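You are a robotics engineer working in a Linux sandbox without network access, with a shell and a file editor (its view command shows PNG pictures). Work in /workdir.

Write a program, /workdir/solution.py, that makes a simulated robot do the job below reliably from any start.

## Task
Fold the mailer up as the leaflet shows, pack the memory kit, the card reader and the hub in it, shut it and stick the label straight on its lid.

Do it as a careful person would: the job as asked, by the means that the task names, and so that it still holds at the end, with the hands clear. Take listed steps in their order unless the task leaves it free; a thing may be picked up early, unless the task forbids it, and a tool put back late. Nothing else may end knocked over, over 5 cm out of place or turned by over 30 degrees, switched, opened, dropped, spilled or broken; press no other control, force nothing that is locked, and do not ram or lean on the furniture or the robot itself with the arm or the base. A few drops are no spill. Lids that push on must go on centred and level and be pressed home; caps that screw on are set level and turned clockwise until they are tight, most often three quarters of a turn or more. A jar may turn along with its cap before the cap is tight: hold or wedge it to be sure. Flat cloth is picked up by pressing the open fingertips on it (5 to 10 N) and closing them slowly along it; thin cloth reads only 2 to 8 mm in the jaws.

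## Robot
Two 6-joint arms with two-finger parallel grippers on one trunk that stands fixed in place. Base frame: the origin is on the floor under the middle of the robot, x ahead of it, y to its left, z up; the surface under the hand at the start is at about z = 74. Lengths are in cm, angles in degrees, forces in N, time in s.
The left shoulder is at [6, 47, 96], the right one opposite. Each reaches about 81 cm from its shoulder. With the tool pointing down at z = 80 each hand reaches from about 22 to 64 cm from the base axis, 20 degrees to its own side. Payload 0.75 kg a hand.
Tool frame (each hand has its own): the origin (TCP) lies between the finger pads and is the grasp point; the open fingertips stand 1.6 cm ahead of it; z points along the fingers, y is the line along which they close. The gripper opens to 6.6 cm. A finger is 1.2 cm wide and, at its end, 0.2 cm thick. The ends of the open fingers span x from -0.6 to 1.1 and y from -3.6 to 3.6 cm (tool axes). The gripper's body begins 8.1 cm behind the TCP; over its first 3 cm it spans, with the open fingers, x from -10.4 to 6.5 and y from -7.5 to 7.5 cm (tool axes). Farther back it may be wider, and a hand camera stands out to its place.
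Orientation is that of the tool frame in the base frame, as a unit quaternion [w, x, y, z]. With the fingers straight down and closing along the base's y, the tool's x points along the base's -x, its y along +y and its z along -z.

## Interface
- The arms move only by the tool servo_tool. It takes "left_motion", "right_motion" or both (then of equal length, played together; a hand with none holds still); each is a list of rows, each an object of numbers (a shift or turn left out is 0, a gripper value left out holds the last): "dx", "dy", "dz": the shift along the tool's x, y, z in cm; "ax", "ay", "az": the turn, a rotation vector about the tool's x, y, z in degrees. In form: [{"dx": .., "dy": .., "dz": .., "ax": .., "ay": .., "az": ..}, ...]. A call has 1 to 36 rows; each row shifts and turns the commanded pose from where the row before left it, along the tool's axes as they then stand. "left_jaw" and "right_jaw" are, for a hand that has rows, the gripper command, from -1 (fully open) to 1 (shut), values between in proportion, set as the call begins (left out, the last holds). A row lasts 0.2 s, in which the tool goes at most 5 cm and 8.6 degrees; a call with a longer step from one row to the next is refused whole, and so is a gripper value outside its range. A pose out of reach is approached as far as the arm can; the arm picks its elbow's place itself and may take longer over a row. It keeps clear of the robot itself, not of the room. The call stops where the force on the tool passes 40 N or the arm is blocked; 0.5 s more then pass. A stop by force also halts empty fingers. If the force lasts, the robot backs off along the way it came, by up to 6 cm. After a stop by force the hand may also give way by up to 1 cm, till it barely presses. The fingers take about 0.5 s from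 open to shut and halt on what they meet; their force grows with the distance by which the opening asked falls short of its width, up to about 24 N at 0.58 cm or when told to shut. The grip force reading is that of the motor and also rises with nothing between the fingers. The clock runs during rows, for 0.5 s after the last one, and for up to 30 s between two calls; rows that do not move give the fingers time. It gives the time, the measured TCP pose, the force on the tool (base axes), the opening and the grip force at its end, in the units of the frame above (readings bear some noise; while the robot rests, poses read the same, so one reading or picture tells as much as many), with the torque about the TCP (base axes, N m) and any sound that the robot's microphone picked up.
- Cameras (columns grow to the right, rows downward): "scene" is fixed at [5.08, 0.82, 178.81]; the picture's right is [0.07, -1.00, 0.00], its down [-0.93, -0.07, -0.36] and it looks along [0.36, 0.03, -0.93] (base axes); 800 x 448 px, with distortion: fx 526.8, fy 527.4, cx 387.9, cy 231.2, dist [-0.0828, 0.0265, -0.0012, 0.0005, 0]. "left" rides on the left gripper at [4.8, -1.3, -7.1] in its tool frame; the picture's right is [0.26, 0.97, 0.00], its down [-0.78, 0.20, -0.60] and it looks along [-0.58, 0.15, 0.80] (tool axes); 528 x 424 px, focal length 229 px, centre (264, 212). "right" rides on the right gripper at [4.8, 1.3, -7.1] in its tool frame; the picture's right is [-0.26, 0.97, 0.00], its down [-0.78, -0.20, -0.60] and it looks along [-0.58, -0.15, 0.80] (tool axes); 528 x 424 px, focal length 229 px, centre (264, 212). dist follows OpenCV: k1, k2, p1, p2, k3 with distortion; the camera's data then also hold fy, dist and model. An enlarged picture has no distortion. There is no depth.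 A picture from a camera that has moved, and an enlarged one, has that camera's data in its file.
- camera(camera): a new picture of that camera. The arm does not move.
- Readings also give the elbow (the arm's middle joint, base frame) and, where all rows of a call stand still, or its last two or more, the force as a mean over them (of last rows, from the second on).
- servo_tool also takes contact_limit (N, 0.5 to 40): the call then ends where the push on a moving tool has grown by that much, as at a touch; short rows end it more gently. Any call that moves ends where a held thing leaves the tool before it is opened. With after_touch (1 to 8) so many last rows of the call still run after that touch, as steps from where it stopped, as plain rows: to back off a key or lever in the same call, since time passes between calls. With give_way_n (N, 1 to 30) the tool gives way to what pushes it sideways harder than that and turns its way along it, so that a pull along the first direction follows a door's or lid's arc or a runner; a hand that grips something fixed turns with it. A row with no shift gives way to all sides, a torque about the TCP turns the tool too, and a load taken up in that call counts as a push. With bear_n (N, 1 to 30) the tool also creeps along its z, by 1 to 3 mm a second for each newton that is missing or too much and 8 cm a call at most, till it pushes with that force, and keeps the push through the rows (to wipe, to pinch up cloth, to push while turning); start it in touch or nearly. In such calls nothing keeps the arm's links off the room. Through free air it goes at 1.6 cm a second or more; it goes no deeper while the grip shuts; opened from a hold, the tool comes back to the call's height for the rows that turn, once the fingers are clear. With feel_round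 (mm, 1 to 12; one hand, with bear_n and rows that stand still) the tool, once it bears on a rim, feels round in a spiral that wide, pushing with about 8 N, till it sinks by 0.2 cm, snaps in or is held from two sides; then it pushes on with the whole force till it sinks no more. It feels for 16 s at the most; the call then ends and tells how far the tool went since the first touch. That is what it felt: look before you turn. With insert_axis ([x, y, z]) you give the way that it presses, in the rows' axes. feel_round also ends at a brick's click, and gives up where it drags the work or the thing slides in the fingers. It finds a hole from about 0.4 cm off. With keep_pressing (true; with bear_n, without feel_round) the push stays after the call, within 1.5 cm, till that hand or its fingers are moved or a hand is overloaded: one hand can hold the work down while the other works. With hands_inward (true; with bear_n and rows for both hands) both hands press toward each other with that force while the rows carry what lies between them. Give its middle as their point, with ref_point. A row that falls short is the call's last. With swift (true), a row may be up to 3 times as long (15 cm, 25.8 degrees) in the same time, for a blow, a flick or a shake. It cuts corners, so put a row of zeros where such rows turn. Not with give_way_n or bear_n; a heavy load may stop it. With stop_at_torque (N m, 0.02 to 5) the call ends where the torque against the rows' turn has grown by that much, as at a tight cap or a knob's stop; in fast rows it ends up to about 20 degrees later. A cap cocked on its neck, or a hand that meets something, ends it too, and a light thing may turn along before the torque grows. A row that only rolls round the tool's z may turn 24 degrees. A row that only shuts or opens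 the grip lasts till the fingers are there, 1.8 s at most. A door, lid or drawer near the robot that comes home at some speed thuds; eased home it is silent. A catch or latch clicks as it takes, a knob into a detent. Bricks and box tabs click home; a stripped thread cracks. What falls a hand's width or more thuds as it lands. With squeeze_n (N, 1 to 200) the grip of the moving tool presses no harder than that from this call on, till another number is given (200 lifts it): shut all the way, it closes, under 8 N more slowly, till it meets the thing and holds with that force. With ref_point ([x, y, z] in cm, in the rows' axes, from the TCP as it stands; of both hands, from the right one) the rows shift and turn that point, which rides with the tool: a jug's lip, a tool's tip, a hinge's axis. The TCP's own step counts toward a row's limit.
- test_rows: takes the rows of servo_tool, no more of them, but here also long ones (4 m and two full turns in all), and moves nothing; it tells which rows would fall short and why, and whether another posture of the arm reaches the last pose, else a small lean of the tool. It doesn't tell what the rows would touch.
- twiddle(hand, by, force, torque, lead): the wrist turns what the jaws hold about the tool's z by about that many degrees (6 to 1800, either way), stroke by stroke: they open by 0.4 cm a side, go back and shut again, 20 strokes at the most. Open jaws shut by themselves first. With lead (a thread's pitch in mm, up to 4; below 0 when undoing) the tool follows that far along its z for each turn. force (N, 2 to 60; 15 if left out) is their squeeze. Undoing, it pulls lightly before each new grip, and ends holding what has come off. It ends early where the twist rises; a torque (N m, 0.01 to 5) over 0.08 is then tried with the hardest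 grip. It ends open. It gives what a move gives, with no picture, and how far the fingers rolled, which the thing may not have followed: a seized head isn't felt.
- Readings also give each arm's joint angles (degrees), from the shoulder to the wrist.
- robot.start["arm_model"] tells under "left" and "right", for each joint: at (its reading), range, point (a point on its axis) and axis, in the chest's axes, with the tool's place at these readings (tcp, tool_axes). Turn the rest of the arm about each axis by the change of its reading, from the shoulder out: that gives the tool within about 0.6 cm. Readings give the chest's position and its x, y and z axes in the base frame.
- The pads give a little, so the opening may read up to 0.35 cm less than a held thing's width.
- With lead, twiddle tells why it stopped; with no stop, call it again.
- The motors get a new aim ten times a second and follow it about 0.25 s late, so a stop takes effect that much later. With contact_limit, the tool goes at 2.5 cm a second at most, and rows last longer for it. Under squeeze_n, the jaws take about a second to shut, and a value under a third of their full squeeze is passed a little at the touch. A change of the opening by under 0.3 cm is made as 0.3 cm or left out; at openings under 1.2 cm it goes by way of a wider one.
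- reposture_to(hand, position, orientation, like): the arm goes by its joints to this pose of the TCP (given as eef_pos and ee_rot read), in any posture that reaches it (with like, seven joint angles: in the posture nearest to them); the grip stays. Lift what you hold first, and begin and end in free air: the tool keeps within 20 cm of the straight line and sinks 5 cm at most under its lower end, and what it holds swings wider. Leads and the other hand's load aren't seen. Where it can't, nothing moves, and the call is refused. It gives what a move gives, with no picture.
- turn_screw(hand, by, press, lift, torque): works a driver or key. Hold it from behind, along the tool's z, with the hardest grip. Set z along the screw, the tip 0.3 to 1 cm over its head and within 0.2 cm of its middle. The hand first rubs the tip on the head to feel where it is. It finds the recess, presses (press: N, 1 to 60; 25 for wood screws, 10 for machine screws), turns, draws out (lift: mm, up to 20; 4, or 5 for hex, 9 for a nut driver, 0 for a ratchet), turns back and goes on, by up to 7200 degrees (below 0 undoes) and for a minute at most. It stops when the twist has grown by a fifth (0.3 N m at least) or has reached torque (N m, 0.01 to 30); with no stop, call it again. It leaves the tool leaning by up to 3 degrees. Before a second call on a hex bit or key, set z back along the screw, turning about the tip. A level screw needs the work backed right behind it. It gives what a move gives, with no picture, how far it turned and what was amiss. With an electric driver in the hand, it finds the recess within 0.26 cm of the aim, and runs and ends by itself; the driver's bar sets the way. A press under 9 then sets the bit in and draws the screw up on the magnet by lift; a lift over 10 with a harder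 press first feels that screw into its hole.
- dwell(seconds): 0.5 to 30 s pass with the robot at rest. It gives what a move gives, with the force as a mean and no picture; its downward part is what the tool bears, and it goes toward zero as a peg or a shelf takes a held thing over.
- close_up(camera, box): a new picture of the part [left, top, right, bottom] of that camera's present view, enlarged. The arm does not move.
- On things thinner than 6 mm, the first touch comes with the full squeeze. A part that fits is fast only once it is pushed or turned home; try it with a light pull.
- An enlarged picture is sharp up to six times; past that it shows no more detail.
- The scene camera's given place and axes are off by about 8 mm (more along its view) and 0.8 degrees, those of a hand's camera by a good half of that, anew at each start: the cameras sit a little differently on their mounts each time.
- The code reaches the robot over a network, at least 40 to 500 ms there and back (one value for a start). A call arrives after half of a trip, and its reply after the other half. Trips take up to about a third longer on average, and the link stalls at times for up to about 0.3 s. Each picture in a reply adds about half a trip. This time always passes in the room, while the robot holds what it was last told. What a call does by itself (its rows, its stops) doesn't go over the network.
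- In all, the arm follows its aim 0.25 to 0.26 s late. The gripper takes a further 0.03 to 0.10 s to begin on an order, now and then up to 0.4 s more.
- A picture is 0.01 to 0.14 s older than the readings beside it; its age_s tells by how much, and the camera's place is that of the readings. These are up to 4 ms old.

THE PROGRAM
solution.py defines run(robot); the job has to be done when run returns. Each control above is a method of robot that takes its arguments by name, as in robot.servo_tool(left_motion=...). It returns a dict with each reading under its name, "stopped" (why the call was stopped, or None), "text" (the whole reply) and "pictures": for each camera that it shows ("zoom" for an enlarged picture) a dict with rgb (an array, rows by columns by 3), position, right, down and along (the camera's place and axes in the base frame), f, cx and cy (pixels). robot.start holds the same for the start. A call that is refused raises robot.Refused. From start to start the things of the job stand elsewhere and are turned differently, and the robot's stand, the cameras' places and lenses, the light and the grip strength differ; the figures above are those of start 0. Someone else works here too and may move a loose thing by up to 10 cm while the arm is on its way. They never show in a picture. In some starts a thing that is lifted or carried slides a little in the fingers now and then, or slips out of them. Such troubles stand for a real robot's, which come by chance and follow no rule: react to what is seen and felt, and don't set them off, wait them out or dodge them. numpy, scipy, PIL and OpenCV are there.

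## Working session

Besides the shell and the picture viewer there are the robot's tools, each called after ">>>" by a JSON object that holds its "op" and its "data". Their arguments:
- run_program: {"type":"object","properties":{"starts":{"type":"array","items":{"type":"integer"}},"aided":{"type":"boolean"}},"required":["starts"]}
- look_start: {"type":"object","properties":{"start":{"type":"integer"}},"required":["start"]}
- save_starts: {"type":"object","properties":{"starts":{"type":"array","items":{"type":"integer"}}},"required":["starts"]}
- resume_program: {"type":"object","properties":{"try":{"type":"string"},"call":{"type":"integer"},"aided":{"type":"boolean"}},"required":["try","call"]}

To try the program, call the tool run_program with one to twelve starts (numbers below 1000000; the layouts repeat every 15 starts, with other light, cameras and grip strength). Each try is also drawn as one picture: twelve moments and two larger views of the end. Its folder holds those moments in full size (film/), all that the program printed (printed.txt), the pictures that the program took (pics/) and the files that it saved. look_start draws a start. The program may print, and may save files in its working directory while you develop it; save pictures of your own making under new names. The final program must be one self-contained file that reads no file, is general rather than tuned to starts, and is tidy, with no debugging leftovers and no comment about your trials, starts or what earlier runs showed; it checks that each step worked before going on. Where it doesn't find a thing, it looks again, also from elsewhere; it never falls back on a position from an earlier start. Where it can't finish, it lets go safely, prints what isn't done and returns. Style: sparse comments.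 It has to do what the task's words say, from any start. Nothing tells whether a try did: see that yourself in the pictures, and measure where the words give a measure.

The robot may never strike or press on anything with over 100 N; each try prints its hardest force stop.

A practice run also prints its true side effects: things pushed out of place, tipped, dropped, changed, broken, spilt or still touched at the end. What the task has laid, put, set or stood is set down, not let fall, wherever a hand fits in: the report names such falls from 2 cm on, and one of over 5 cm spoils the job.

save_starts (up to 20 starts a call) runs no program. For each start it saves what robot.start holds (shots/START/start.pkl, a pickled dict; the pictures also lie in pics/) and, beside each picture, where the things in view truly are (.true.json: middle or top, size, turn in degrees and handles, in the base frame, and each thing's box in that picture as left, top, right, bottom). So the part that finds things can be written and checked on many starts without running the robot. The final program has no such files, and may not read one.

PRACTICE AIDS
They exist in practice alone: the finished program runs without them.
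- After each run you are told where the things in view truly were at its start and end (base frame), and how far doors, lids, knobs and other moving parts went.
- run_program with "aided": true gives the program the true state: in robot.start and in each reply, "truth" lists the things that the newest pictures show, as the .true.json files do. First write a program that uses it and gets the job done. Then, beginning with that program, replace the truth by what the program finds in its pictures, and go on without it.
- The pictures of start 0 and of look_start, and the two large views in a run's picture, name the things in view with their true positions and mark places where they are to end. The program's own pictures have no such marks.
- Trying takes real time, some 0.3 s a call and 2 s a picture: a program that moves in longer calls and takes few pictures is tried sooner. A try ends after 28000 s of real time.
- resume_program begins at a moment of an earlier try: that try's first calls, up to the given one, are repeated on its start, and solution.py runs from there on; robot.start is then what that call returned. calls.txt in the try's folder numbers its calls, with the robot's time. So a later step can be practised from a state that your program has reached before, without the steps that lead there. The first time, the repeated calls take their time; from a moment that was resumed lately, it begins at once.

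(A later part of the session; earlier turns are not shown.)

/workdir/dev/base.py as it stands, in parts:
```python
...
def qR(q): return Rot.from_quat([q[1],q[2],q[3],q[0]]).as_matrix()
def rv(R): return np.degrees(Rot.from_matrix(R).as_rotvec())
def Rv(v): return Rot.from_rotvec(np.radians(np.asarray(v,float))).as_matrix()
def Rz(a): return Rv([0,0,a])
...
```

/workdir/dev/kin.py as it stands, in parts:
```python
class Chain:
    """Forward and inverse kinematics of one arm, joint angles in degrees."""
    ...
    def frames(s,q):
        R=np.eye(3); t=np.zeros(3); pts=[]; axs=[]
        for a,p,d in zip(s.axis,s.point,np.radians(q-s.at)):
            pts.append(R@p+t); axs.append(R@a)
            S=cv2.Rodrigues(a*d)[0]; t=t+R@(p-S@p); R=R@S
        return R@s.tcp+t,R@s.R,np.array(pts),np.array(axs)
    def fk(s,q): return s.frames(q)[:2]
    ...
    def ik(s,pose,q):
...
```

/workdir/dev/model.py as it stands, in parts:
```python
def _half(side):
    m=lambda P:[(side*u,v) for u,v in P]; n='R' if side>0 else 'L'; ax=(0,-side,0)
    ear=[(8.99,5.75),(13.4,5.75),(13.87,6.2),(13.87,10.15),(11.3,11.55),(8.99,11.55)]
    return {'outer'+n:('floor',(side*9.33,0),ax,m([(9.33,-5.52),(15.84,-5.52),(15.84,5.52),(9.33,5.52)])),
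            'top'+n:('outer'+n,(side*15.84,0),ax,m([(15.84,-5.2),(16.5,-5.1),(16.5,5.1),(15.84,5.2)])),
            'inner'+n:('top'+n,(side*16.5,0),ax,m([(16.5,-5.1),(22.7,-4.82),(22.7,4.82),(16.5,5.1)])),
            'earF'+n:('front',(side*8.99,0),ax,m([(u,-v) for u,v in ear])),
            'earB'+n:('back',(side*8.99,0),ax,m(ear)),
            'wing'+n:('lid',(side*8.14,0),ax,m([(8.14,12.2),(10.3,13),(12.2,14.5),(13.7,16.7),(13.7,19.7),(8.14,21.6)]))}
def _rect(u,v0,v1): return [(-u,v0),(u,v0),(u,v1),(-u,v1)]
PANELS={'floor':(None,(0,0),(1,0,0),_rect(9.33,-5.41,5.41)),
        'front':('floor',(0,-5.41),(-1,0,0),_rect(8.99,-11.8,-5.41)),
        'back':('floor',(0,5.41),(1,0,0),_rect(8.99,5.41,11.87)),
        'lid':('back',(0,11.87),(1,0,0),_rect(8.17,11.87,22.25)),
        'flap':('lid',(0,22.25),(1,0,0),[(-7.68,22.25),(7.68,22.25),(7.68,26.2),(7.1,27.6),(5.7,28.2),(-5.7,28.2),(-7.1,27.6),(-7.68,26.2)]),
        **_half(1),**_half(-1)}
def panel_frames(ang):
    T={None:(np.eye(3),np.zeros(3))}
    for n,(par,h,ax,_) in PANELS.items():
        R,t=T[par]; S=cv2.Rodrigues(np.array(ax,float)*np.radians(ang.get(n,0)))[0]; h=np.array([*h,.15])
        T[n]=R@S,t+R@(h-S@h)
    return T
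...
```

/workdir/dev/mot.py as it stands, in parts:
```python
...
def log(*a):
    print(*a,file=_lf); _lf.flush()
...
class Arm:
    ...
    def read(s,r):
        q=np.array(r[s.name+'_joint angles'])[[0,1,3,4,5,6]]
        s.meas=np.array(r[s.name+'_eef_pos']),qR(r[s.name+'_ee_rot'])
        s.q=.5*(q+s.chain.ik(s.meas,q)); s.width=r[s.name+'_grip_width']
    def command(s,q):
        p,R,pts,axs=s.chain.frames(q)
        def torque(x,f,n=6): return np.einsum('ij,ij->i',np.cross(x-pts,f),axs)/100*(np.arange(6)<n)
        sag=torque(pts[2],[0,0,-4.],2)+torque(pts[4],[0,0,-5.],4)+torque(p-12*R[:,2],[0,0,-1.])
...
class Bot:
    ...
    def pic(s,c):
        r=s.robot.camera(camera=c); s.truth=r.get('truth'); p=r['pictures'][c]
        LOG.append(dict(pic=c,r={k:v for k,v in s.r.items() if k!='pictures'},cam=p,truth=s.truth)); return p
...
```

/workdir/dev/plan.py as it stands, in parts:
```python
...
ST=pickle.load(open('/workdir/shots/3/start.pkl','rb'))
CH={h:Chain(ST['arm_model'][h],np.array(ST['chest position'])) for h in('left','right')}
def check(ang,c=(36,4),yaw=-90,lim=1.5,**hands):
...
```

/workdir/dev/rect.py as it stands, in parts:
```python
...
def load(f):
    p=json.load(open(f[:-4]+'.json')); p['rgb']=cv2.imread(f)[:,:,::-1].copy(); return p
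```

View /tmp/a.png

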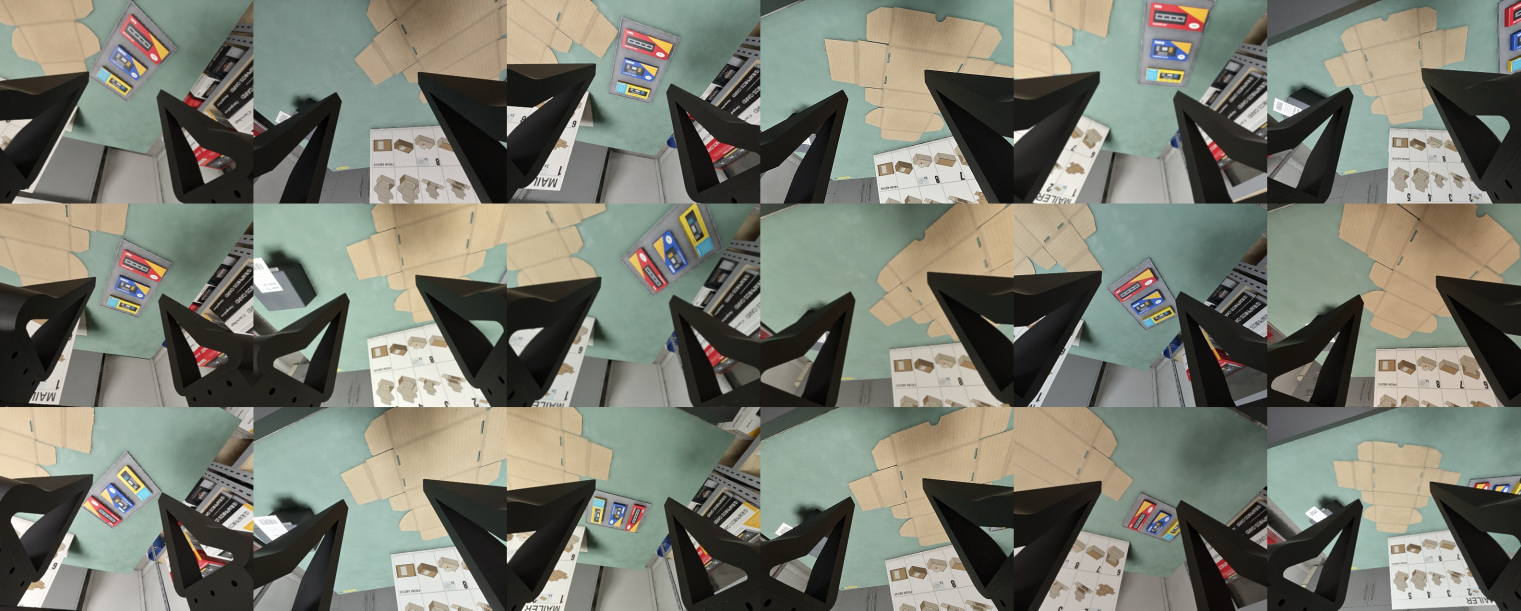

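```bash
cd /workdir; cat > dev/vis.py <<'E'
class View:
    """A picture with its camera; fix = turn (deg) about pivot and shift (cm) that correct the camera's place."""
    def __init__(s,pic,pivot=None,sd=(.8,.8)):
        s.pic=pic; s.rgb=pic['rgb']; s.pos0=np.array(pic['position'],float)
        u,_,vt=np.linalg.svd(np.array([pic['right'],pic['down'],pic['along']],float).T); s.R0=u@vt
        s.pivot=s.pos0 if pivot is None else np.array(pivot); s.fix=np.zeros(6); s.sd=np.repeat(sd,3)
        im=cv2.GaussianBlur(s.rgb.astype(np.float32),(0,0),.8); L=np.log(im+8)
        s.im=im; s.red=L[...,0]-L[...,1]; s.blue=L[...,2]-L[...,1]; s.diff=im[...,0]-im[...,1]
        ramp=lambda x,a,b:np.clip((x-a)/(b-a),0,1)
        lit=ramp(im[...,1],28,42)
        s.card=ramp(s.red,0,.05)*ramp(s.red,.45,.35)*ramp(s.blue,-.04,-.09)*ramp(s.blue,-.65,-.5)*lit
        s.mat=ramp(s.red,-.02,-.07)*ramp(s.red,-.6,-.45)*ramp(s.blue,.12,.05)*lit
    def place(s,fix=None):
        fix=s.fix if fix is None else fix; S=cv2.Rodrigues(np.radians(fix[:3]))[0]
        return s.pivot+S@(s.pos0-s.pivot)+fix[3:],S@s.R0
    def local(s,P,fix=None):
        p,R=s.place(fix); return (P-p)@R
    def pixel(s,Q):
        c=s.pic; z=np.maximum(Q[...,2],.5); x,y=Q[...,0]/z,Q[...,1]/z
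        if 'dist' in c:
            k1,k2,p1,p2,k3=c['dist']; r=np.minimum(x*x+y*y,1.5); k=1+r*(k1+r*(k2+r*k3))
            x,y=x*k+2*p1*x*y+p2*(r+2*x*x),y*k+p1*(r+2*y*y)+2*p2*x*y
        return np.stack([c['cx']-.5+c['f']*x,c['cy']-.5+c.get('fy',c['f'])*y],-1)
    def project(s,P,fix=None): return s.pixel(s.local(P,fix))
    def sample(s,im,px):
        px=np.asarray(px,np.float32); q=px.reshape(len(px),-1,2)
        return cv2.remap(im,q[...,0],q[...,1],cv2.INTER_LINEAR).reshape(px.shape[:-1]+im.shape[2:])
    def fill(s,mask,P,value=1):
        Q=s.local(P); near=Q[:,2]<1
        if near.all(): return
        if near.any():
            a,b=Q[near][:,None],Q[~near][None]
            Q=np.vstack([Q[~near],(a+(b-a)*((1-a[...,2])/(b[...,2]-a[...,2]))[...,None]).reshape(-1,3)])
        cv2.fillConvexPoly(mask,cv2.convexHull(np.int32(np.round(s.pixel(Q)*8))),value,shift=3)
NAMES=list(PANELS)
def _edges():
    out=[]
    for i,n in enumerate(NAMES):
        A=np.array(PANELS[n][3],float)
        for a,b in zip(A,np.roll(A,-1,0)):
            L=np.linalg.norm(b-a); k=max(1,int(L/.45)); t=(b-a)/L; o=np.array([t[1],-t[0]]); o*=np.sign(o@(a-A.mean(0)))
            out+=[(i,*(a+(b-a)*(j+.5)/k),*t,*o) for j in range(k)]
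    return np.array(out)
EDGES=_edges()
def mailer_frames(st):
    G=Rz(st['yaw']); c=np.array([st['x'],st['y'],TABLE]); T=panel_frames(st)
    return np.array([G@T[n][0] for n in NAMES]),np.array([G@T[n][1]+c for n in NAMES])
TABLE=74.
def mailer_mask(view,st):
    mask=np.zeros(view.rgb.shape[:2],np.uint8)
    for n,R,t in zip(NAMES,*mailer_frames(st)):
        view.fill(mask,np.array([(u,v,w) for u,v in PANELS[n][3] for w in(0,.3)])@R.T+t)
    return mask
def outline(view,st):
    R,t=mailer_frames(st); i=EDGES[:,0].astype(int); z=np.zeros((len(i),1))
    world=lambda p:np.einsum('nij,nj->ni',R[i],p)+t[i]
    p=np.hstack([EDGES[:,1:3],z+.15]); Q=view.local(world(p)); px=view.pixel(Q)
    d=view.project(world(p+.1*np.hstack([EDGES[:,3:5],z])))-px
    n=np.c_[d[:,1],-d[:,0]]/(np.linalg.norm(d,axis=1)[:,None]+1e-9)
    n*=np.sign(((view.project(world(p+.1*np.hstack([EDGES[:,5:7],z])))-px)*n).sum(1)+1e-9)[:,None]
    p[:,2]+=.15*np.sign(((view.project(world(p+[0,0,.1]))-px)*n).sum(1)); px=view.project(world(p))
    mask=mailer_mask(view,st).astype(np.float32); h,w=mask.shape
    ok=(Q[:,2]>2)&(px>3).all(1)&(px<[w-4,h-4]).all(1)&(view.sample(mask,px[:,None]+n[:,None]*np.array([2,3.5])[:,None]).max(1)<.3)
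    return i[ok],p[ok],px[ok],n[ok],Q[ok,2]/view.pic['f']
def find_edges(view,px,n,reach):
    k=np.arange(-reach-4,reach+5.); line=px[:,None]+n[:,None]*k[:,None]
    card,mat,diff=(view.sample(im,line) for im in(view.card,view.mat,view.diff))
    j=np.arange(4,len(k)-4)
    score=np.minimum((card[:,j-2]+card[:,j-3])/2,(mat[:,j+2]+mat[:,j+3])/2)
    best=((score>.6)*((diff[:,j-1]-diff[:,j+1])+30)/(1+(k[j]/reach)**2*2)).argmax(1); r=np.arange(len(px))
    w=best[:,None]+4+np.arange(-2,3); g=np.maximum(diff[r[:,None],w-1]-diff[r[:,None],w+1],0)**2+1e-6
    return (g*k[w]).sum(1)/g.sum(1),score[r,best]>.6
def fit_mailer(views,st,sd,reaches=(24,16,10,6,4,3)):
    """Fits the entries of st named in sd, and the views' fixes, to the card's outline against the mat."""
    keys=list(sd); st={**dict.fromkeys(keys,0.),**st}; m=len(keys)
    x0=np.r_[[st[k] for k in keys],np.concatenate([v.fix for v in views])]; x=x0.copy()
    prior=np.r_[[sd[k] for k in keys],np.concatenate([v.sd for v in views])]
    state=lambda x:{**st,**dict(zip(keys,x))}
    for reach in reaches:
        found=[]; total=0
        for v in views:
            i,p,px,n,size=outline(v,state(x)); total+=len(i)
            d,ok=find_edges(v,px,n,reach) if len(i) else (np.zeros(0),np.zeros(0,bool))
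            found.append((i[ok],p[ok],(px+n*d[:,None])[ok],n[ok],np.hypot(.5,.04/size[ok])))
        def residual(x):
            R,t=mailer_frames(state(x))
            return np.concatenate([((v.project(np.einsum('nij,nj->ni',R[i],p)+t[i],x[m+6*k:m+6*k+6])-px)*n).sum(1)/s for k,(v,(i,p,px,n,s)) in enumerate(zip(views,found))])
        r=residual(x); J=np.array([(residual(x+e)-r)/.01 for e in np.eye(len(x))*.01]).T; dx=np.zeros(len(x))
        for _ in range(6):
            w=1/(1+((r+J@dx)/(reach/2.5))**2)/(reach/3)**2/4
            H=J.T@(J*w[:,None])+np.diag(prior**-2.); dx=-np.linalg.solve(H,J.T@(w*r)+(x-x0)/prior**2)
        x+=dx
        for k,v in enumerate(views): v.fix=x[m+6*k:m+6*k+6].copy()
    err=np.sqrt(np.diag(np.linalg.inv(H))); r=residual(x)
    return state(x),dict(zip(keys,err),hits=int((np.abs(r)<2).sum()),of=total,rms=np.sqrt(np.mean(np.minimum(r*r,9))) if len(r) else 9,cam=err[m:])
E
cat > dev/dbg.py <<'E'
import sys
for f in ('base','kin','model','vis'): exec(open(f'/workdir/dev/{f}.py').read())
def draw(v,st,sc=1):
    im=cv2.resize(v.rgb,None,fx=sc,fy=sc); i,p,px,n,_=outline(v,st)
    for q in px: cv2.circle(im,tuple(np.int32(((q+.5)*sc-.5)*8)),6,(255,0,255),-1,cv2.LINE_AA,3)
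    return im
def show(ims,cols,sc=1):
    h=max(i.shape[0] for i in ims); w=max(i.shape[1] for i in ims)
    ims=[np.pad(i,((0,h-i.shape[0]),(0,w-i.shape[1]),(0,0))) for i in ims]; ims+=[ims[0]*0]*(-len(ims)%cols)
    cv2.imwrite('/tmp/a.png',cv2.resize(np.vstack([np.hstack(ims[i:i+cols]) for i in range(0,len(ims),cols)]),None,fx=sc,fy=sc,interpolation=cv2.INTER_AREA)[...,::-1])
def runlog(n):
    import glob; return pickle.load(open(glob.glob('/workdir/runs/%s*/log.pkl'%n)[0],'rb'))
E
cat > /tmp/t.py <<'E'
exec(open('/workdir/dev/dbg.py').read())
import time
L=runlog('017'); st=dict(x=33.1,y=8.8,yaw=-71.2); ims=[]; V=[]
for l in L:
    if 'pic' not in l: continue
    h=l['pic']; t=time.time()
    v=View(l['cam']) if h=='zoom' else View(l['cam'],l['r'][h+'_eef_pos'],(4,1.5))
    s,e=fit_mailer([v],st,{},(40,30,24,16,10,6,4,3,3))
    R=np.eye(3) if h=='zoom' else qR(l['r'][h+'_ee_rot'])
    print(h[0],v.fix,'tool',R.T@v.fix[:3],R.T@v.fix[3:],e['hits'],e['of'],'%.2f'%e['rms'],e['cam'][[0,3,5]],'%.2f'%(time.time()-t)); ims.append(draw(v,s)); V.append((h,v,l.get('r')))
show(ims[6::4][:8],4,.75); pickle.dump([(h,v.fix) for h,v,r in V],open('/tmp/fix.pkl','wb'))
E
python3 /tmp/t.py
```

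```text
z [-0.28  0.37  0.38 -0.5  -0.48  0.68] tool [-0.28  0.37  0.38] [-0.5  -0.48  0.68] 92 120 0.56 [0.34 0.63 0.38] 0.06
z [-0.32  0.38  0.07 -0.55 -0.16  0.62] tool [-0.32  0.38  0.07] [-0.55 -0.16  0.62] 92 107 0.55 [0.34 0.62 0.39] 0.05
z [-0.29  0.14  0.28 -0.76 -0.32  0.  ] tool [-0.29  0.14  0.28] [-0.76 -0.32  0.  ] 97 117 1.07 [0.27 0.55 0.33] 0.05
z [-0.23  0.21  0.22 -0.72 -0.39  0.16] tool [-0.23  0.21  0.22] [-0.72 -0.39  0.16] 127 151 1.09 [0.28 0.41 0.28] 0.05
z [-0.18 -0.01  0.22 -0.99 -0.44 -0.23] tool [-0.18 -0.01  0.22] [-0.99 -0.44 -0.23] 128 137 0.83 [0.26 0.41 0.27] 0.05
z [-0.07 -0.08  0.26 -1.27 -0.72 -0.03] tool [-0.07 -0.08  0.26] [-1.27 -0.72 -0.03] 311 354 0.85 [0.21 0.28 0.16] 0.06
l [-2.98  1.55  0.11 -0.82 -0.58 -0.24] tool [-2.07  2.6  -0.52] [ 0.45  0.92 -0.12] 129 179 0.70 [0.3  0.12 0.04] 0.04
l [-3.49  0.19  0.69 -0.22 -0.01  0.39] tool [ 1.38 -3.05 -1.22] [-0.01 -0.18 -0.41] 200 263 0.67 [0.15 0.07 0.05] 0.05
l [-3.44  1.15  0.26 -0.89 -0.1  -0.07] tool [ 3.03  1.75 -0.99] [ 0.88  0.06 -0.16] 142 187 0.82 [0.31 0.05 0.04] 0.05
l [-2.89 -1.38  2.06  0.03  0.6   0.48] tool [ 1.7  -2.86 -1.85] [ 0.03  0.41 -0.65] 139 190 1.02 [0.2  0.04 0.08] 0.05
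l [-4.17  0.07 -0.46 -0.78  0.28  0.06] tool [ 3.87 -1.46 -0.74] [ 0.77 -0.02 -0.31] 147 162 0.75 [0.32 0.13 0.07] 0.05
l [-3.06 -1.3   1.77 -0.13 -0.31  0.61] tool [ 2.73  2.12 -1.5 ] [ 0.47 -0.08 -0.51] 121 186 0.94 [0.38 0.08 0.03] 0.05
l [-3.3   0.09  1.46 -0.21  0.3   0.41] tool [ 1.45 -2.6  -2.05] [ 0.29  0.02 -0.47] 133 216 0.95 [0.14 0.03 0.07] 0.05
l [-2.51 -1.25  2.39 -0.01  0.14  0.62] tool [ 2.77 -1.36 -2.01] [-0.05 -0.16 -0.62] 144 179 0.83 [0.26 0.08 0.09] 0.05
l [-2.46 -0.67  1.72 -0.39 -0.11  0.32] tool [ 1.63  1.24 -2.29] [ 0.26  0.18 -0.4 ] 101 166 0.84 [0.26 0.07 0.06] 0.05
l [-1.49 -2.03  3.4   0.26  0.41  0.66] tool [ 3.51  0.81 -2.23] [-0.1  -0.33 -0.74] 123 175 0.77 [0.28 0.04 0.03] 0.05
l [-2.8  -1.44  2.52 -0.06 -0.14  0.61] tool [ 3.3   1.19 -1.99] [ 0.3  -0.13 -0.54] 131 198 0.87 [0.2  0.04 0.03] 0.05
l [-2.6  -0.93  2.09 -0.18  0.15  0.66] tool [ 1.29  2.2  -2.34] [ 0.1  -0.02 -0.69] 137 242 1.19 [0.14 0.04 0.02] 0.05
l [-3.42 -0.18  0.81 -0.26  0.02  0.5 ] tool [ 0.91 -3.12 -1.34] [-0.01 -0.19 -0.54] 155 224 0.82 [0.29 0.1  0.09] 0.05
l [-3.19  0.79  0.39 -0.71  0.    0.22] tool [ 2.74 -0.75 -1.7 ] [ 0.48 -0.32 -0.47] 221 231 0.56 [0.19 0.06 0.1 ] 0.05
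l [-3.28 -0.6   1.58  0.04  0.32  0.53] tool [ 1.48 -3.06 -1.44] [-0.04  0.1  -0.61] 180 214 0.76 [0.22 0.07 0.07] 0.05
l [-3.94  0.9   0.21 -0.25  0.02  0.32] tool [ 2.17 -3.4  -0.35] [ 0.08 -0.24 -0.32] 168 230 0.80 [0.21 0.09 0.03] 0.05
r [ 0.08  0.78 -2.97  0.31  0.4  -0.81] tool [-0.17  0.56  3.01] [-0.34 -0.    0.89] 112 173 0.44 [0.2  0.05 0.1 ] 0.05
r [-0.56  1.69 -2.69  0.5   0.61 -0.83] tool [0.69 0.18 3.14] [-0.44  0.24  1.03] 164 223 0.80 [0.18 0.07 0.04] 0.05
r [-0.4   0.32 -2.93  0.55 -0.11 -0.85] tool [ 0.59 -0.25  2.91] [-0.36  0.38  0.87] 161 166 0.70 [0.29 0.11 0.04] 0.05
r [-0.66  0.52 -3.01  0.36  0.22 -0.93] tool [0.51 0.37 3.06] [-0.41  0.14  0.93] 155 207 0.95 [0.15 0.08 0.04] 0.05
r [ 0.14  1.29 -2.75  0.55  0.44 -0.95] tool [ 0.24 -0.    3.03] [-0.41  0.03  1.11] 143 180 0.83 [0.23 0.06 0.06] 0.05
r [ 0.04  0.6  -2.9   0.55  0.03 -0.74] tool [0.17 0.55 2.9 ] [-0.51  0.16  0.75] 105 154 0.64 [0.36 0.09 0.07] 0.05
r [ 0.71  1.89 -2.03  0.48  0.47 -1.03] tool [-0.92 -0.13  2.72] [-0.12 -0.37  1.17] 173 189 0.79 [0.43 0.1  0.15] 0.05
r [ 0.28 -0.02 -2.85  0.68  0.01 -0.83] tool [0.12 0.38 2.84] [-0.53 -0.03  0.93] 163 222 0.71 [0.19 0.05 0.05] 0.05
r [ 0.43  0.43 -3.03  0.44  0.31 -0.96] tool [-0.08  0.35  3.07] [-0.3  -0.1   1.05] 152 201 0.49 [0.26 0.06 0.12] 0.05
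r [-0.18  0.44 -2.94  0.16  0.26 -0.92] tool [-0.26  0.43  2.94] [-0.24 -0.06  0.94] 206 293 0.54 [0.15 0.06 0.05] 0.05
r [-0.18  0.25 -3.12  0.15  0.3  -0.85] tool [-0.26  0.48  3.08] [-0.34 -0.03  0.85] 129 207 0.52 [0.22 0.04 0.1 ] 0.05
r [-0.15  0.93 -2.93  0.57  0.35 -0.85] tool [0.61 0.01 3.02] [-0.39  0.24  0.98] 134 159 0.78 [0.2  0.09 0.05] 0.04
r [ 0.15  1.83 -2.63  0.65  0.53 -0.72] tool [0.47 0.33 3.16] [-0.46  0.15  1.  ] 111 161 0.55 [0.26 0.06 0.11] 0.05
r [ 0.55  0.2  -2.85  0.66  0.04 -0.73] tool [-0.16  0.67  2.83] [-0.53  0.02  0.83] 78 130 0.86 [0.79 0.15 0.1 ] 0.05
r [-0.05  0.39 -2.87  0.24  0.21 -0.93] tool [-0.43  0.39  2.83] [-0.22 -0.13  0.95] 202 280 0.60 [0.18 0.06 0.04] 0.05
r [-0.92  1.56 -2.53  0.09  0.74 -0.72] tool [0.28 0.54 3.05] [-0.38  0.15  0.96] 197 214 0.72 [0.29 0.07 0.11] 0.05
```

View /tmp/a.png

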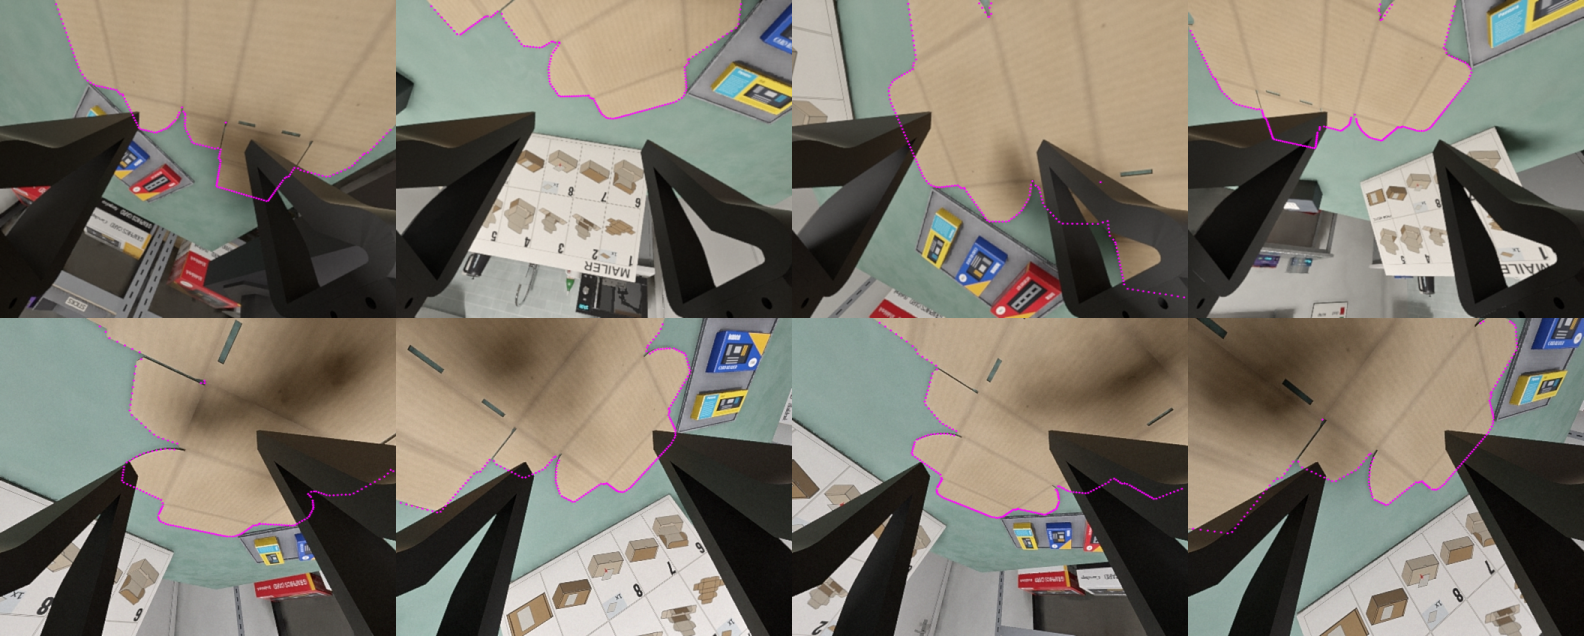

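```bash
cd /workdir; sed -i 's/cam=err\[m:\])/cam=err[m:],found=found)/' dev/vis.py; cat > /tmp/t.py <<'E'
exec(open('/workdir/dev/dbg.py').read())
from scipy.optimize import least_squares
S0=pickle.load(open('/workdir/shots/0/start.pkl','rb'))
L=runlog('017'); st=dict(x=33.1,y=8.8,yaw=-71.2)
for h in('left','right'):
    ch=Chain(S0['arm_model'][h],np.array(S0['chest position'])); D=[]
    for k,l in enumerate(L):
        if l.get('pic')!=h: continue
        v=View(l['cam'],l['r'][h+'_eef_pos'],(4,1.5)); s,e=fit_mailer([v],st,{},(40,30,24,16,10,6,4,3,3))
        q=np.array(l['r'][h+'_joint angles'])[[0,1,3,4,5,6]]; p,R=np.array(l['r'][h+'_eef_pos']),qR(l['r'][h+'_ee_rot']); q=ch.ik((p,R),q)
        i,P,px,n,sg=e['found'][0]; Rm,t=mailer_frames(st); W=np.einsum('nij,nj->ni',Rm[i],P)+t[i]
        _,_,pts,axs=ch.frames(q)
        tq=lambda x,f,n=6:np.einsum('ij,ij->i',np.cross(x-pts,f),axs)/100*(np.arange(6)<n)
        g=tq(pts[2],[0,0,-8.],2)+tq(pts[4],[0,0,-9.],4)+tq(p-12*R[:,2]-R[:,0],[0,0,-7.])
        slip=[m for m in L[:k] if 'arm' in m][-1]['arm'][h][1]
        D.append((v,q,R.T@(v.pos0-p),R.T@v.R0,W,px,n,sg,g,slip,p,R))
    print(h,D[0][2],D[5][2])
    def pose(x,d):
        v,q,c,C,W,px,n,sg,g,slip,_,_=d
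        p,R=ch.fk(q+x[:6]+x[12:18]*g+x[18:24]*np.tanh(g/.05)+x[24:30]*slip); 
        return p+R@(c+x[9:12]),R@Rv(x[6:9])@C,p,R
    def res(x,sd):
        out=[x/sd]
        for d in D:
            p,R,_,_=pose(x,d); v,q,c,C,W,px,n,sg=d[:8]; out.append(((v.pixel((W-p)@R)-px)*n).sum(1)/sg/2)
        return np.concatenate(out)
    for name,sd in(('offs',[3,.5,.4,1e-4,1e-4,1e-4]),('grav',[3,.5,.4,1,1e-4,1e-4]),('lash',[3,.5,.4,1,1,1e-4]),('slip',[3,.5,.4,1,1,1])):
        sd=np.repeat(sd,[6,3,3,6,6,6]); r=least_squares(res,np.zeros(30),args=(sd,),loss='soft_l1',x_scale=sd); x=r.x
        E=np.array([np.r_[rv(d[0].place()[1]@pose(x,d)[1].T),d[0].place()[0]-pose(x,d)[0]] for d in D])
        print(name,'cost %.0f'%r.cost,'dq',x[:6],'mount',x[6:12],'\n   g',x[12:18],'lash',x[18:24],'slip',x[24:],'\n   res',E.std(0))
    print(np.array([np.r_[pose(x,d)[2]-d[10],d[8]] for d in D])[:8])
E
python3 /tmp/t.py
```

```text
left [ 4.87 -1.37 -7.09] [ 4.79 -1.34 -7.13]
offs cost 493 dq [-0.92 -0.53  1.19  3.59 -2.41 -1.76] mount [ 0.58 -0.32  0.1   0.44  0.31 -0.44] 
   g [-0.  0.  0.  0. -0. -0.] lash [-0. -0.  0.  0. -0. -0.] slip [ 0.  0. -0. -0.  0.  0.] 
   res [0.33 0.16 0.14 0.13 0.19 0.1 ]
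grav cost 337 dq [-0.87 -1.91  1.62  3.5  -2.49 -1.7 ] mount [ 0.51 -0.19  0.03  0.32  0.27 -0.16] 
   g [0.   0.09 0.02 0.99 0.38 1.16] lash [-0. -0.  0.  0. -0.  0.] slip [ 0.  0. -0. -0.  0.  0.] 
   res [0.26 0.21 0.12 0.12 0.15 0.09]
lash cost 336 dq [-0.87 -1.78  1.5   3.49 -2.48 -1.71] mount [ 0.51 -0.18  0.03  0.32  0.27 -0.15] 
   g [-0.    0.09  0.01  1.05  0.47  0.01] lash [-0.   -0.17  0.15 -0.   -0.02  0.18] slip [ 0.  0. -0. -0.  0.  0.] 
   res [0.26 0.21 0.12 0.12 0.15 0.09]
slip cost 310 dq [-0.88 -1.95  1.58  3.45 -2.41 -1.61] mount [ 0.52 -0.18  0.1   0.3   0.27 -0.07] 
   g [ 0.    0.1  -0.01  1.49  0.77  0.02] lash [-0.   -0.18  0.16 -0.06 -0.03  0.18] slip [ 0.05  0.    0.01 -0.02  0.01  0.01] 
   res [0.25 0.22 0.12 0.11 0.15 0.09]
[[-0.57 -0.19 -0.25  0.    8.88  4.33  0.2  -0.11  0.02]
 [-0.19 -0.17  0.34  0.    6.66  4.63 -0.06  0.18 -0.  ]
 [-0.45 -0.17 -0.03  0.    9.22  4.39  0.18  0.05 -0.  ]
 [ 0.31  0.3   0.57  0.    8.1   4.04 -0.09  0.19  0.02]
 [-0.27 -0.22  0.21  0.    8.86  4.92  0.08  0.22  0.  ]
 [ 0.14 -0.09  0.51  0.    7.86  4.34 -0.05  0.08  0.01]
 [-0.14 -0.03  0.35  0.    8.01  3.83 -0.    0.17 -0.01]
 [ 0.28  0.25  0.6   0.    7.24  4.35 -0.08  0.2   0.03]]
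right [ 4.84  1.28 -7.09] [ 4.81  1.19 -7.02]
offs cost 354 dq [-0.02 -0.01  0.01 -0.15  0.18  2.89] mount [-0.04  0.33  0.14 -0.47  0.15  0.91] 
   g [-0. -0.  0. -0.  0.  0.] lash [ 0. -0.  0. -0.  0.  0.] slip [-0. -0.  0.  0. -0. -0.] 
   res [0.38 0.19 0.2  0.13 0.19 0.15]
grav cost 276 dq [-0.15  1.49 -1.32  0.03  0.48  2.8 ] mount [ 0.11  0.19  0.07 -0.37  0.22  0.8 ] 
   g [-0.   -0.09  0.12 -0.7   0.2   4.5 ] lash [ 0.  0. -0.  0.  0.  0.] slip [ 0. -0.  0. -0. -0. -0.] 
   res [0.31 0.23 0.16 0.14 0.14 0.14]
lash cost 263 dq [-0.14  1.12 -0.99  0.03  0.45  2.77] mount [ 0.11  0.18  0.09 -0.39  0.21  0.92] 
   g [ 0.   -0.08  0.09 -0.68  0.18  0.11] lash [-0.    0.12 -0.11  0.05  0.11  0.33] slip [ 0. -0. -0. -0.  0. -0.] 
   res [0.32 0.23 0.15 0.13 0.14 0.14]
slip cost 253 dq [-0.12  0.88 -0.95 -0.01  0.41  2.8 ] mount [ 0.07  0.2   0.06 -0.41  0.2   0.94] 
   g [-0.   -0.06  0.12 -0.57  0.15  0.13] lash [-0.    0.09 -0.1   0.03  0.09  0.41] slip [ 0.01 -0.02 -0.02 -0.01 -0.01 -0.06] 
   res [0.33 0.22 0.16 0.13 0.15 0.14]
[[ 0.09 -0.09  0.03  0.   11.66  4.89  0.03  0.17 -0.01]
 [ 0.09 -0.05 -0.07  0.   10.53  5.01 -0.08  0.23  0.03]
 [ 0.1  -0.06  0.04  0.   11.3   4.72  0.09 -0.02  0.  ]
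 [ 0.05 -0.16  0.05  0.   11.75  4.7   0.01  0.06  0.  ]
 [ 0.09 -0.06 -0.06  0.   10.92  4.97 -0.02  0.26  0.03]
 [ 0.08 -0.09  0.06  0.   11.95  4.83  0.07  0.03  0.  ]
 [ 0.05 -0.12  0.01  0.   11.68  5.04 -0.15  0.27  0.01]
 [ 0.11 -0.08  0.04  0.   11.36  4.82  0.17  0.02 -0.01]]
```

```bash
cd /workdir
cat > /tmp/t.py <<'E'
exec(open('/workdir/dev/dbg.py').read())
L=runlog('017'); st=dict(x=33.1,y=8.8,yaw=-71.2)
k=30; U,Vv=np.meshgrid(np.arange(0,24,1/k),np.arange(29,-13,-1/k)); acc=np.zeros(U.shape+(3,)); W=np.zeros(U.shape)+1e-6
for l in L:
    if 'pic' not in l: continue
    h=l['pic']
    v=View(l['cam']) if h=='zoom' else View(l['cam'],l['r'][h+'_eef_pos'],(4,1.5))
    s,e=fit_mailer([v],st,{},(40,30,24,16,10,6,4,3,3))
    for sg in(1,-1):
        P=np.stack([sg*U,Vv,U*0+.25],-1)@Rz(st['yaw']).T+[st['x'],st['y'],74]; Q=v.local(P); px=v.pixel(Q).astype(np.float32); d=P-v.place()[0]; r=np.linalg.norm(d,axis=2)
        f=lambda im:cv2.remap(im,px[...,0],px[...,1],cv2.INTER_LINEAR)
        w=(Q[...,2]>3)*(f(v.im[...,1])>50)*(v.pic['f']/np.maximum(Q[...,2],3)/20)**2*(-d[...,2]/r)**8; acc+=w[...,None]*f(v.im); W+=w
im=np.uint8(acc/W[...,None])
for n,(_,_,_,poly) in PANELS.items():
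    A=np.array(poly)
    if A[:,0].max()>0: cv2.polylines(im,[np.int32(np.c_[A[:,0]*k,(29-A[:,1])*k]*8)],True,(255,0,255),1,cv2.LINE_AA,3)
for u in range(0,24,2): cv2.putText(im,str(u),(u*k,12),0,.4,(0,0,0)); im[:20,u*k]=0
for v in range(-12,29,2): cv2.putText(im,str(v),(680,(29-v)*k),0,.4,(0,0,0)); im[(29-v)*k,700:]=0
cv2.imwrite('/tmp/a.png',im[...,::-1])
E
python3 /tmp/t.py
```

```text
(no output)
```

View /tmp/a.png

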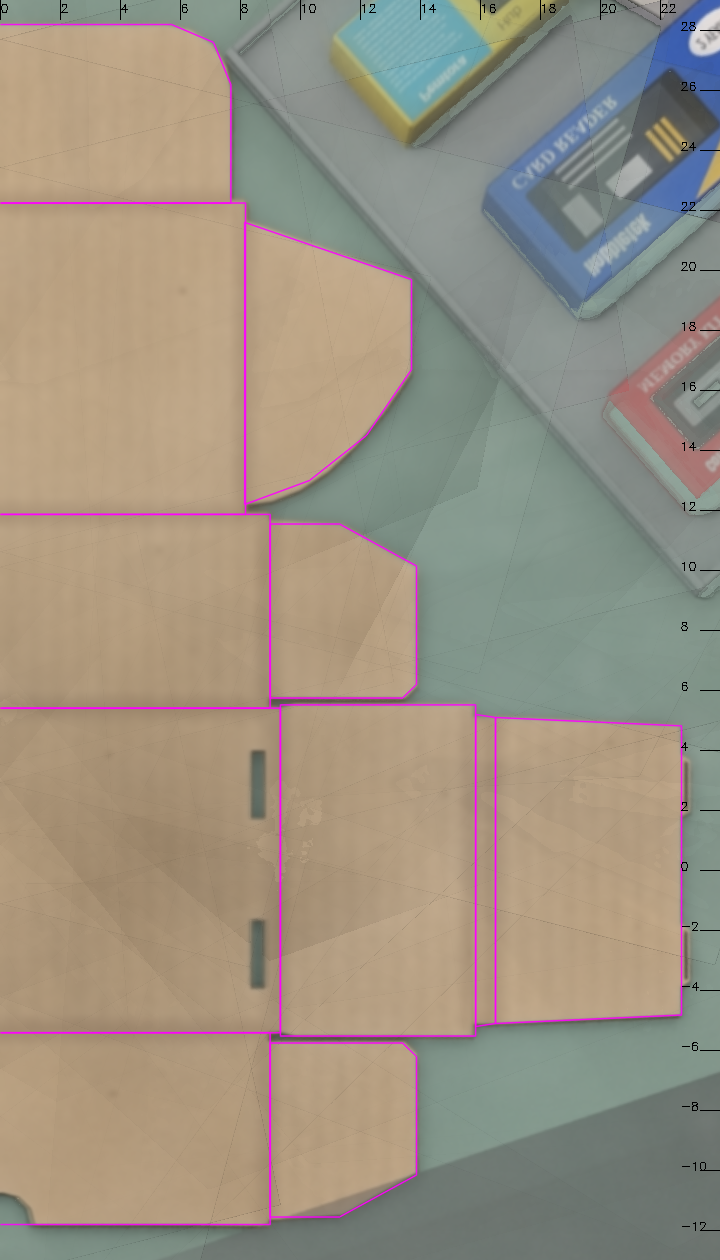

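```bash
cd /workdir; python3 - <<'E'
s=open('dev/model.py').read()
s=s.replace("[(8.14,12.2),(10.3,13),(12.2,14.5),(13.7,16.7),(13.7,19.7),(8.14,21.6)]","[(8.14,12.1),(9.3,12.4),(10.4,12.9),(11.4,13.65),(12.3,14.6),(13.72,16.7),(13.72,19.75),(8.14,21.7)]")
open('dev/model.py','w').write(s)
s=open('dev/vis.py').read()
s=s.replace("    return np.array(out)\nEDGES","    out=np.array(out); u,v=np.abs(out[:,1]),out[:,2]\n    return out[~((u>22.6)&(np.abs(np.abs(v)-2.8)<1.2)|(v<-11.7)&(u<1.3))]\nEDGES")
open('dev/vis.py','w').write(s)
E
cat > /tmp/t.py <<'E'
exec(open('/workdir/dev/dbg.py').read())
L=runlog('017'); ims=[]
for h,mt in(('left',[.52,-.18,.1,.3,.27,-.12]),('right',[.07,.2,.06,-.41,.2,.9])):
    ls=[l for l in L if l.get('pic')==h]; im=np.percentile([l['cam']['rgb'] for l in ls],80,axis=0); im=np.uint8(255*(im/255)**.6)
    l=ls[0]; v=View(l['cam']); p,R=np.array(l['r'][h+'_eef_pos']),qR(l['r'][h+'_ee_rot']); c=R.T@(v.pos0-p)+mt[3:]; C=Rv(mt[:3])@R.T@v.R0
    k=3; im=cv2.resize(im,None,fx=k,fy=k,interpolation=cv2.INTER_CUBIC)
    for sy in(1,-1):
        for z,x,y0,y1 in((1.6,.6,3.3,3.5),(-4.7,2.5,3.6,6)):
            P=np.array([(x,sy*y0,z),(-x,sy*y0,z),(-x,sy*y1,z),(x,sy*y1,z)]); q=(v.pixel((P-c)@C)+.5)*k-.5
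            cv2.polylines(im,[np.int32(q*8)],True,(255,0,255),1,cv2.LINE_AA,3)
    ims.append(im[120*k:380*k]); print(l['r'][h+'_grip_width'])
show(ims,1,.95)
E
python3 /tmp/t.py
```

```text
6.59
6.59
```

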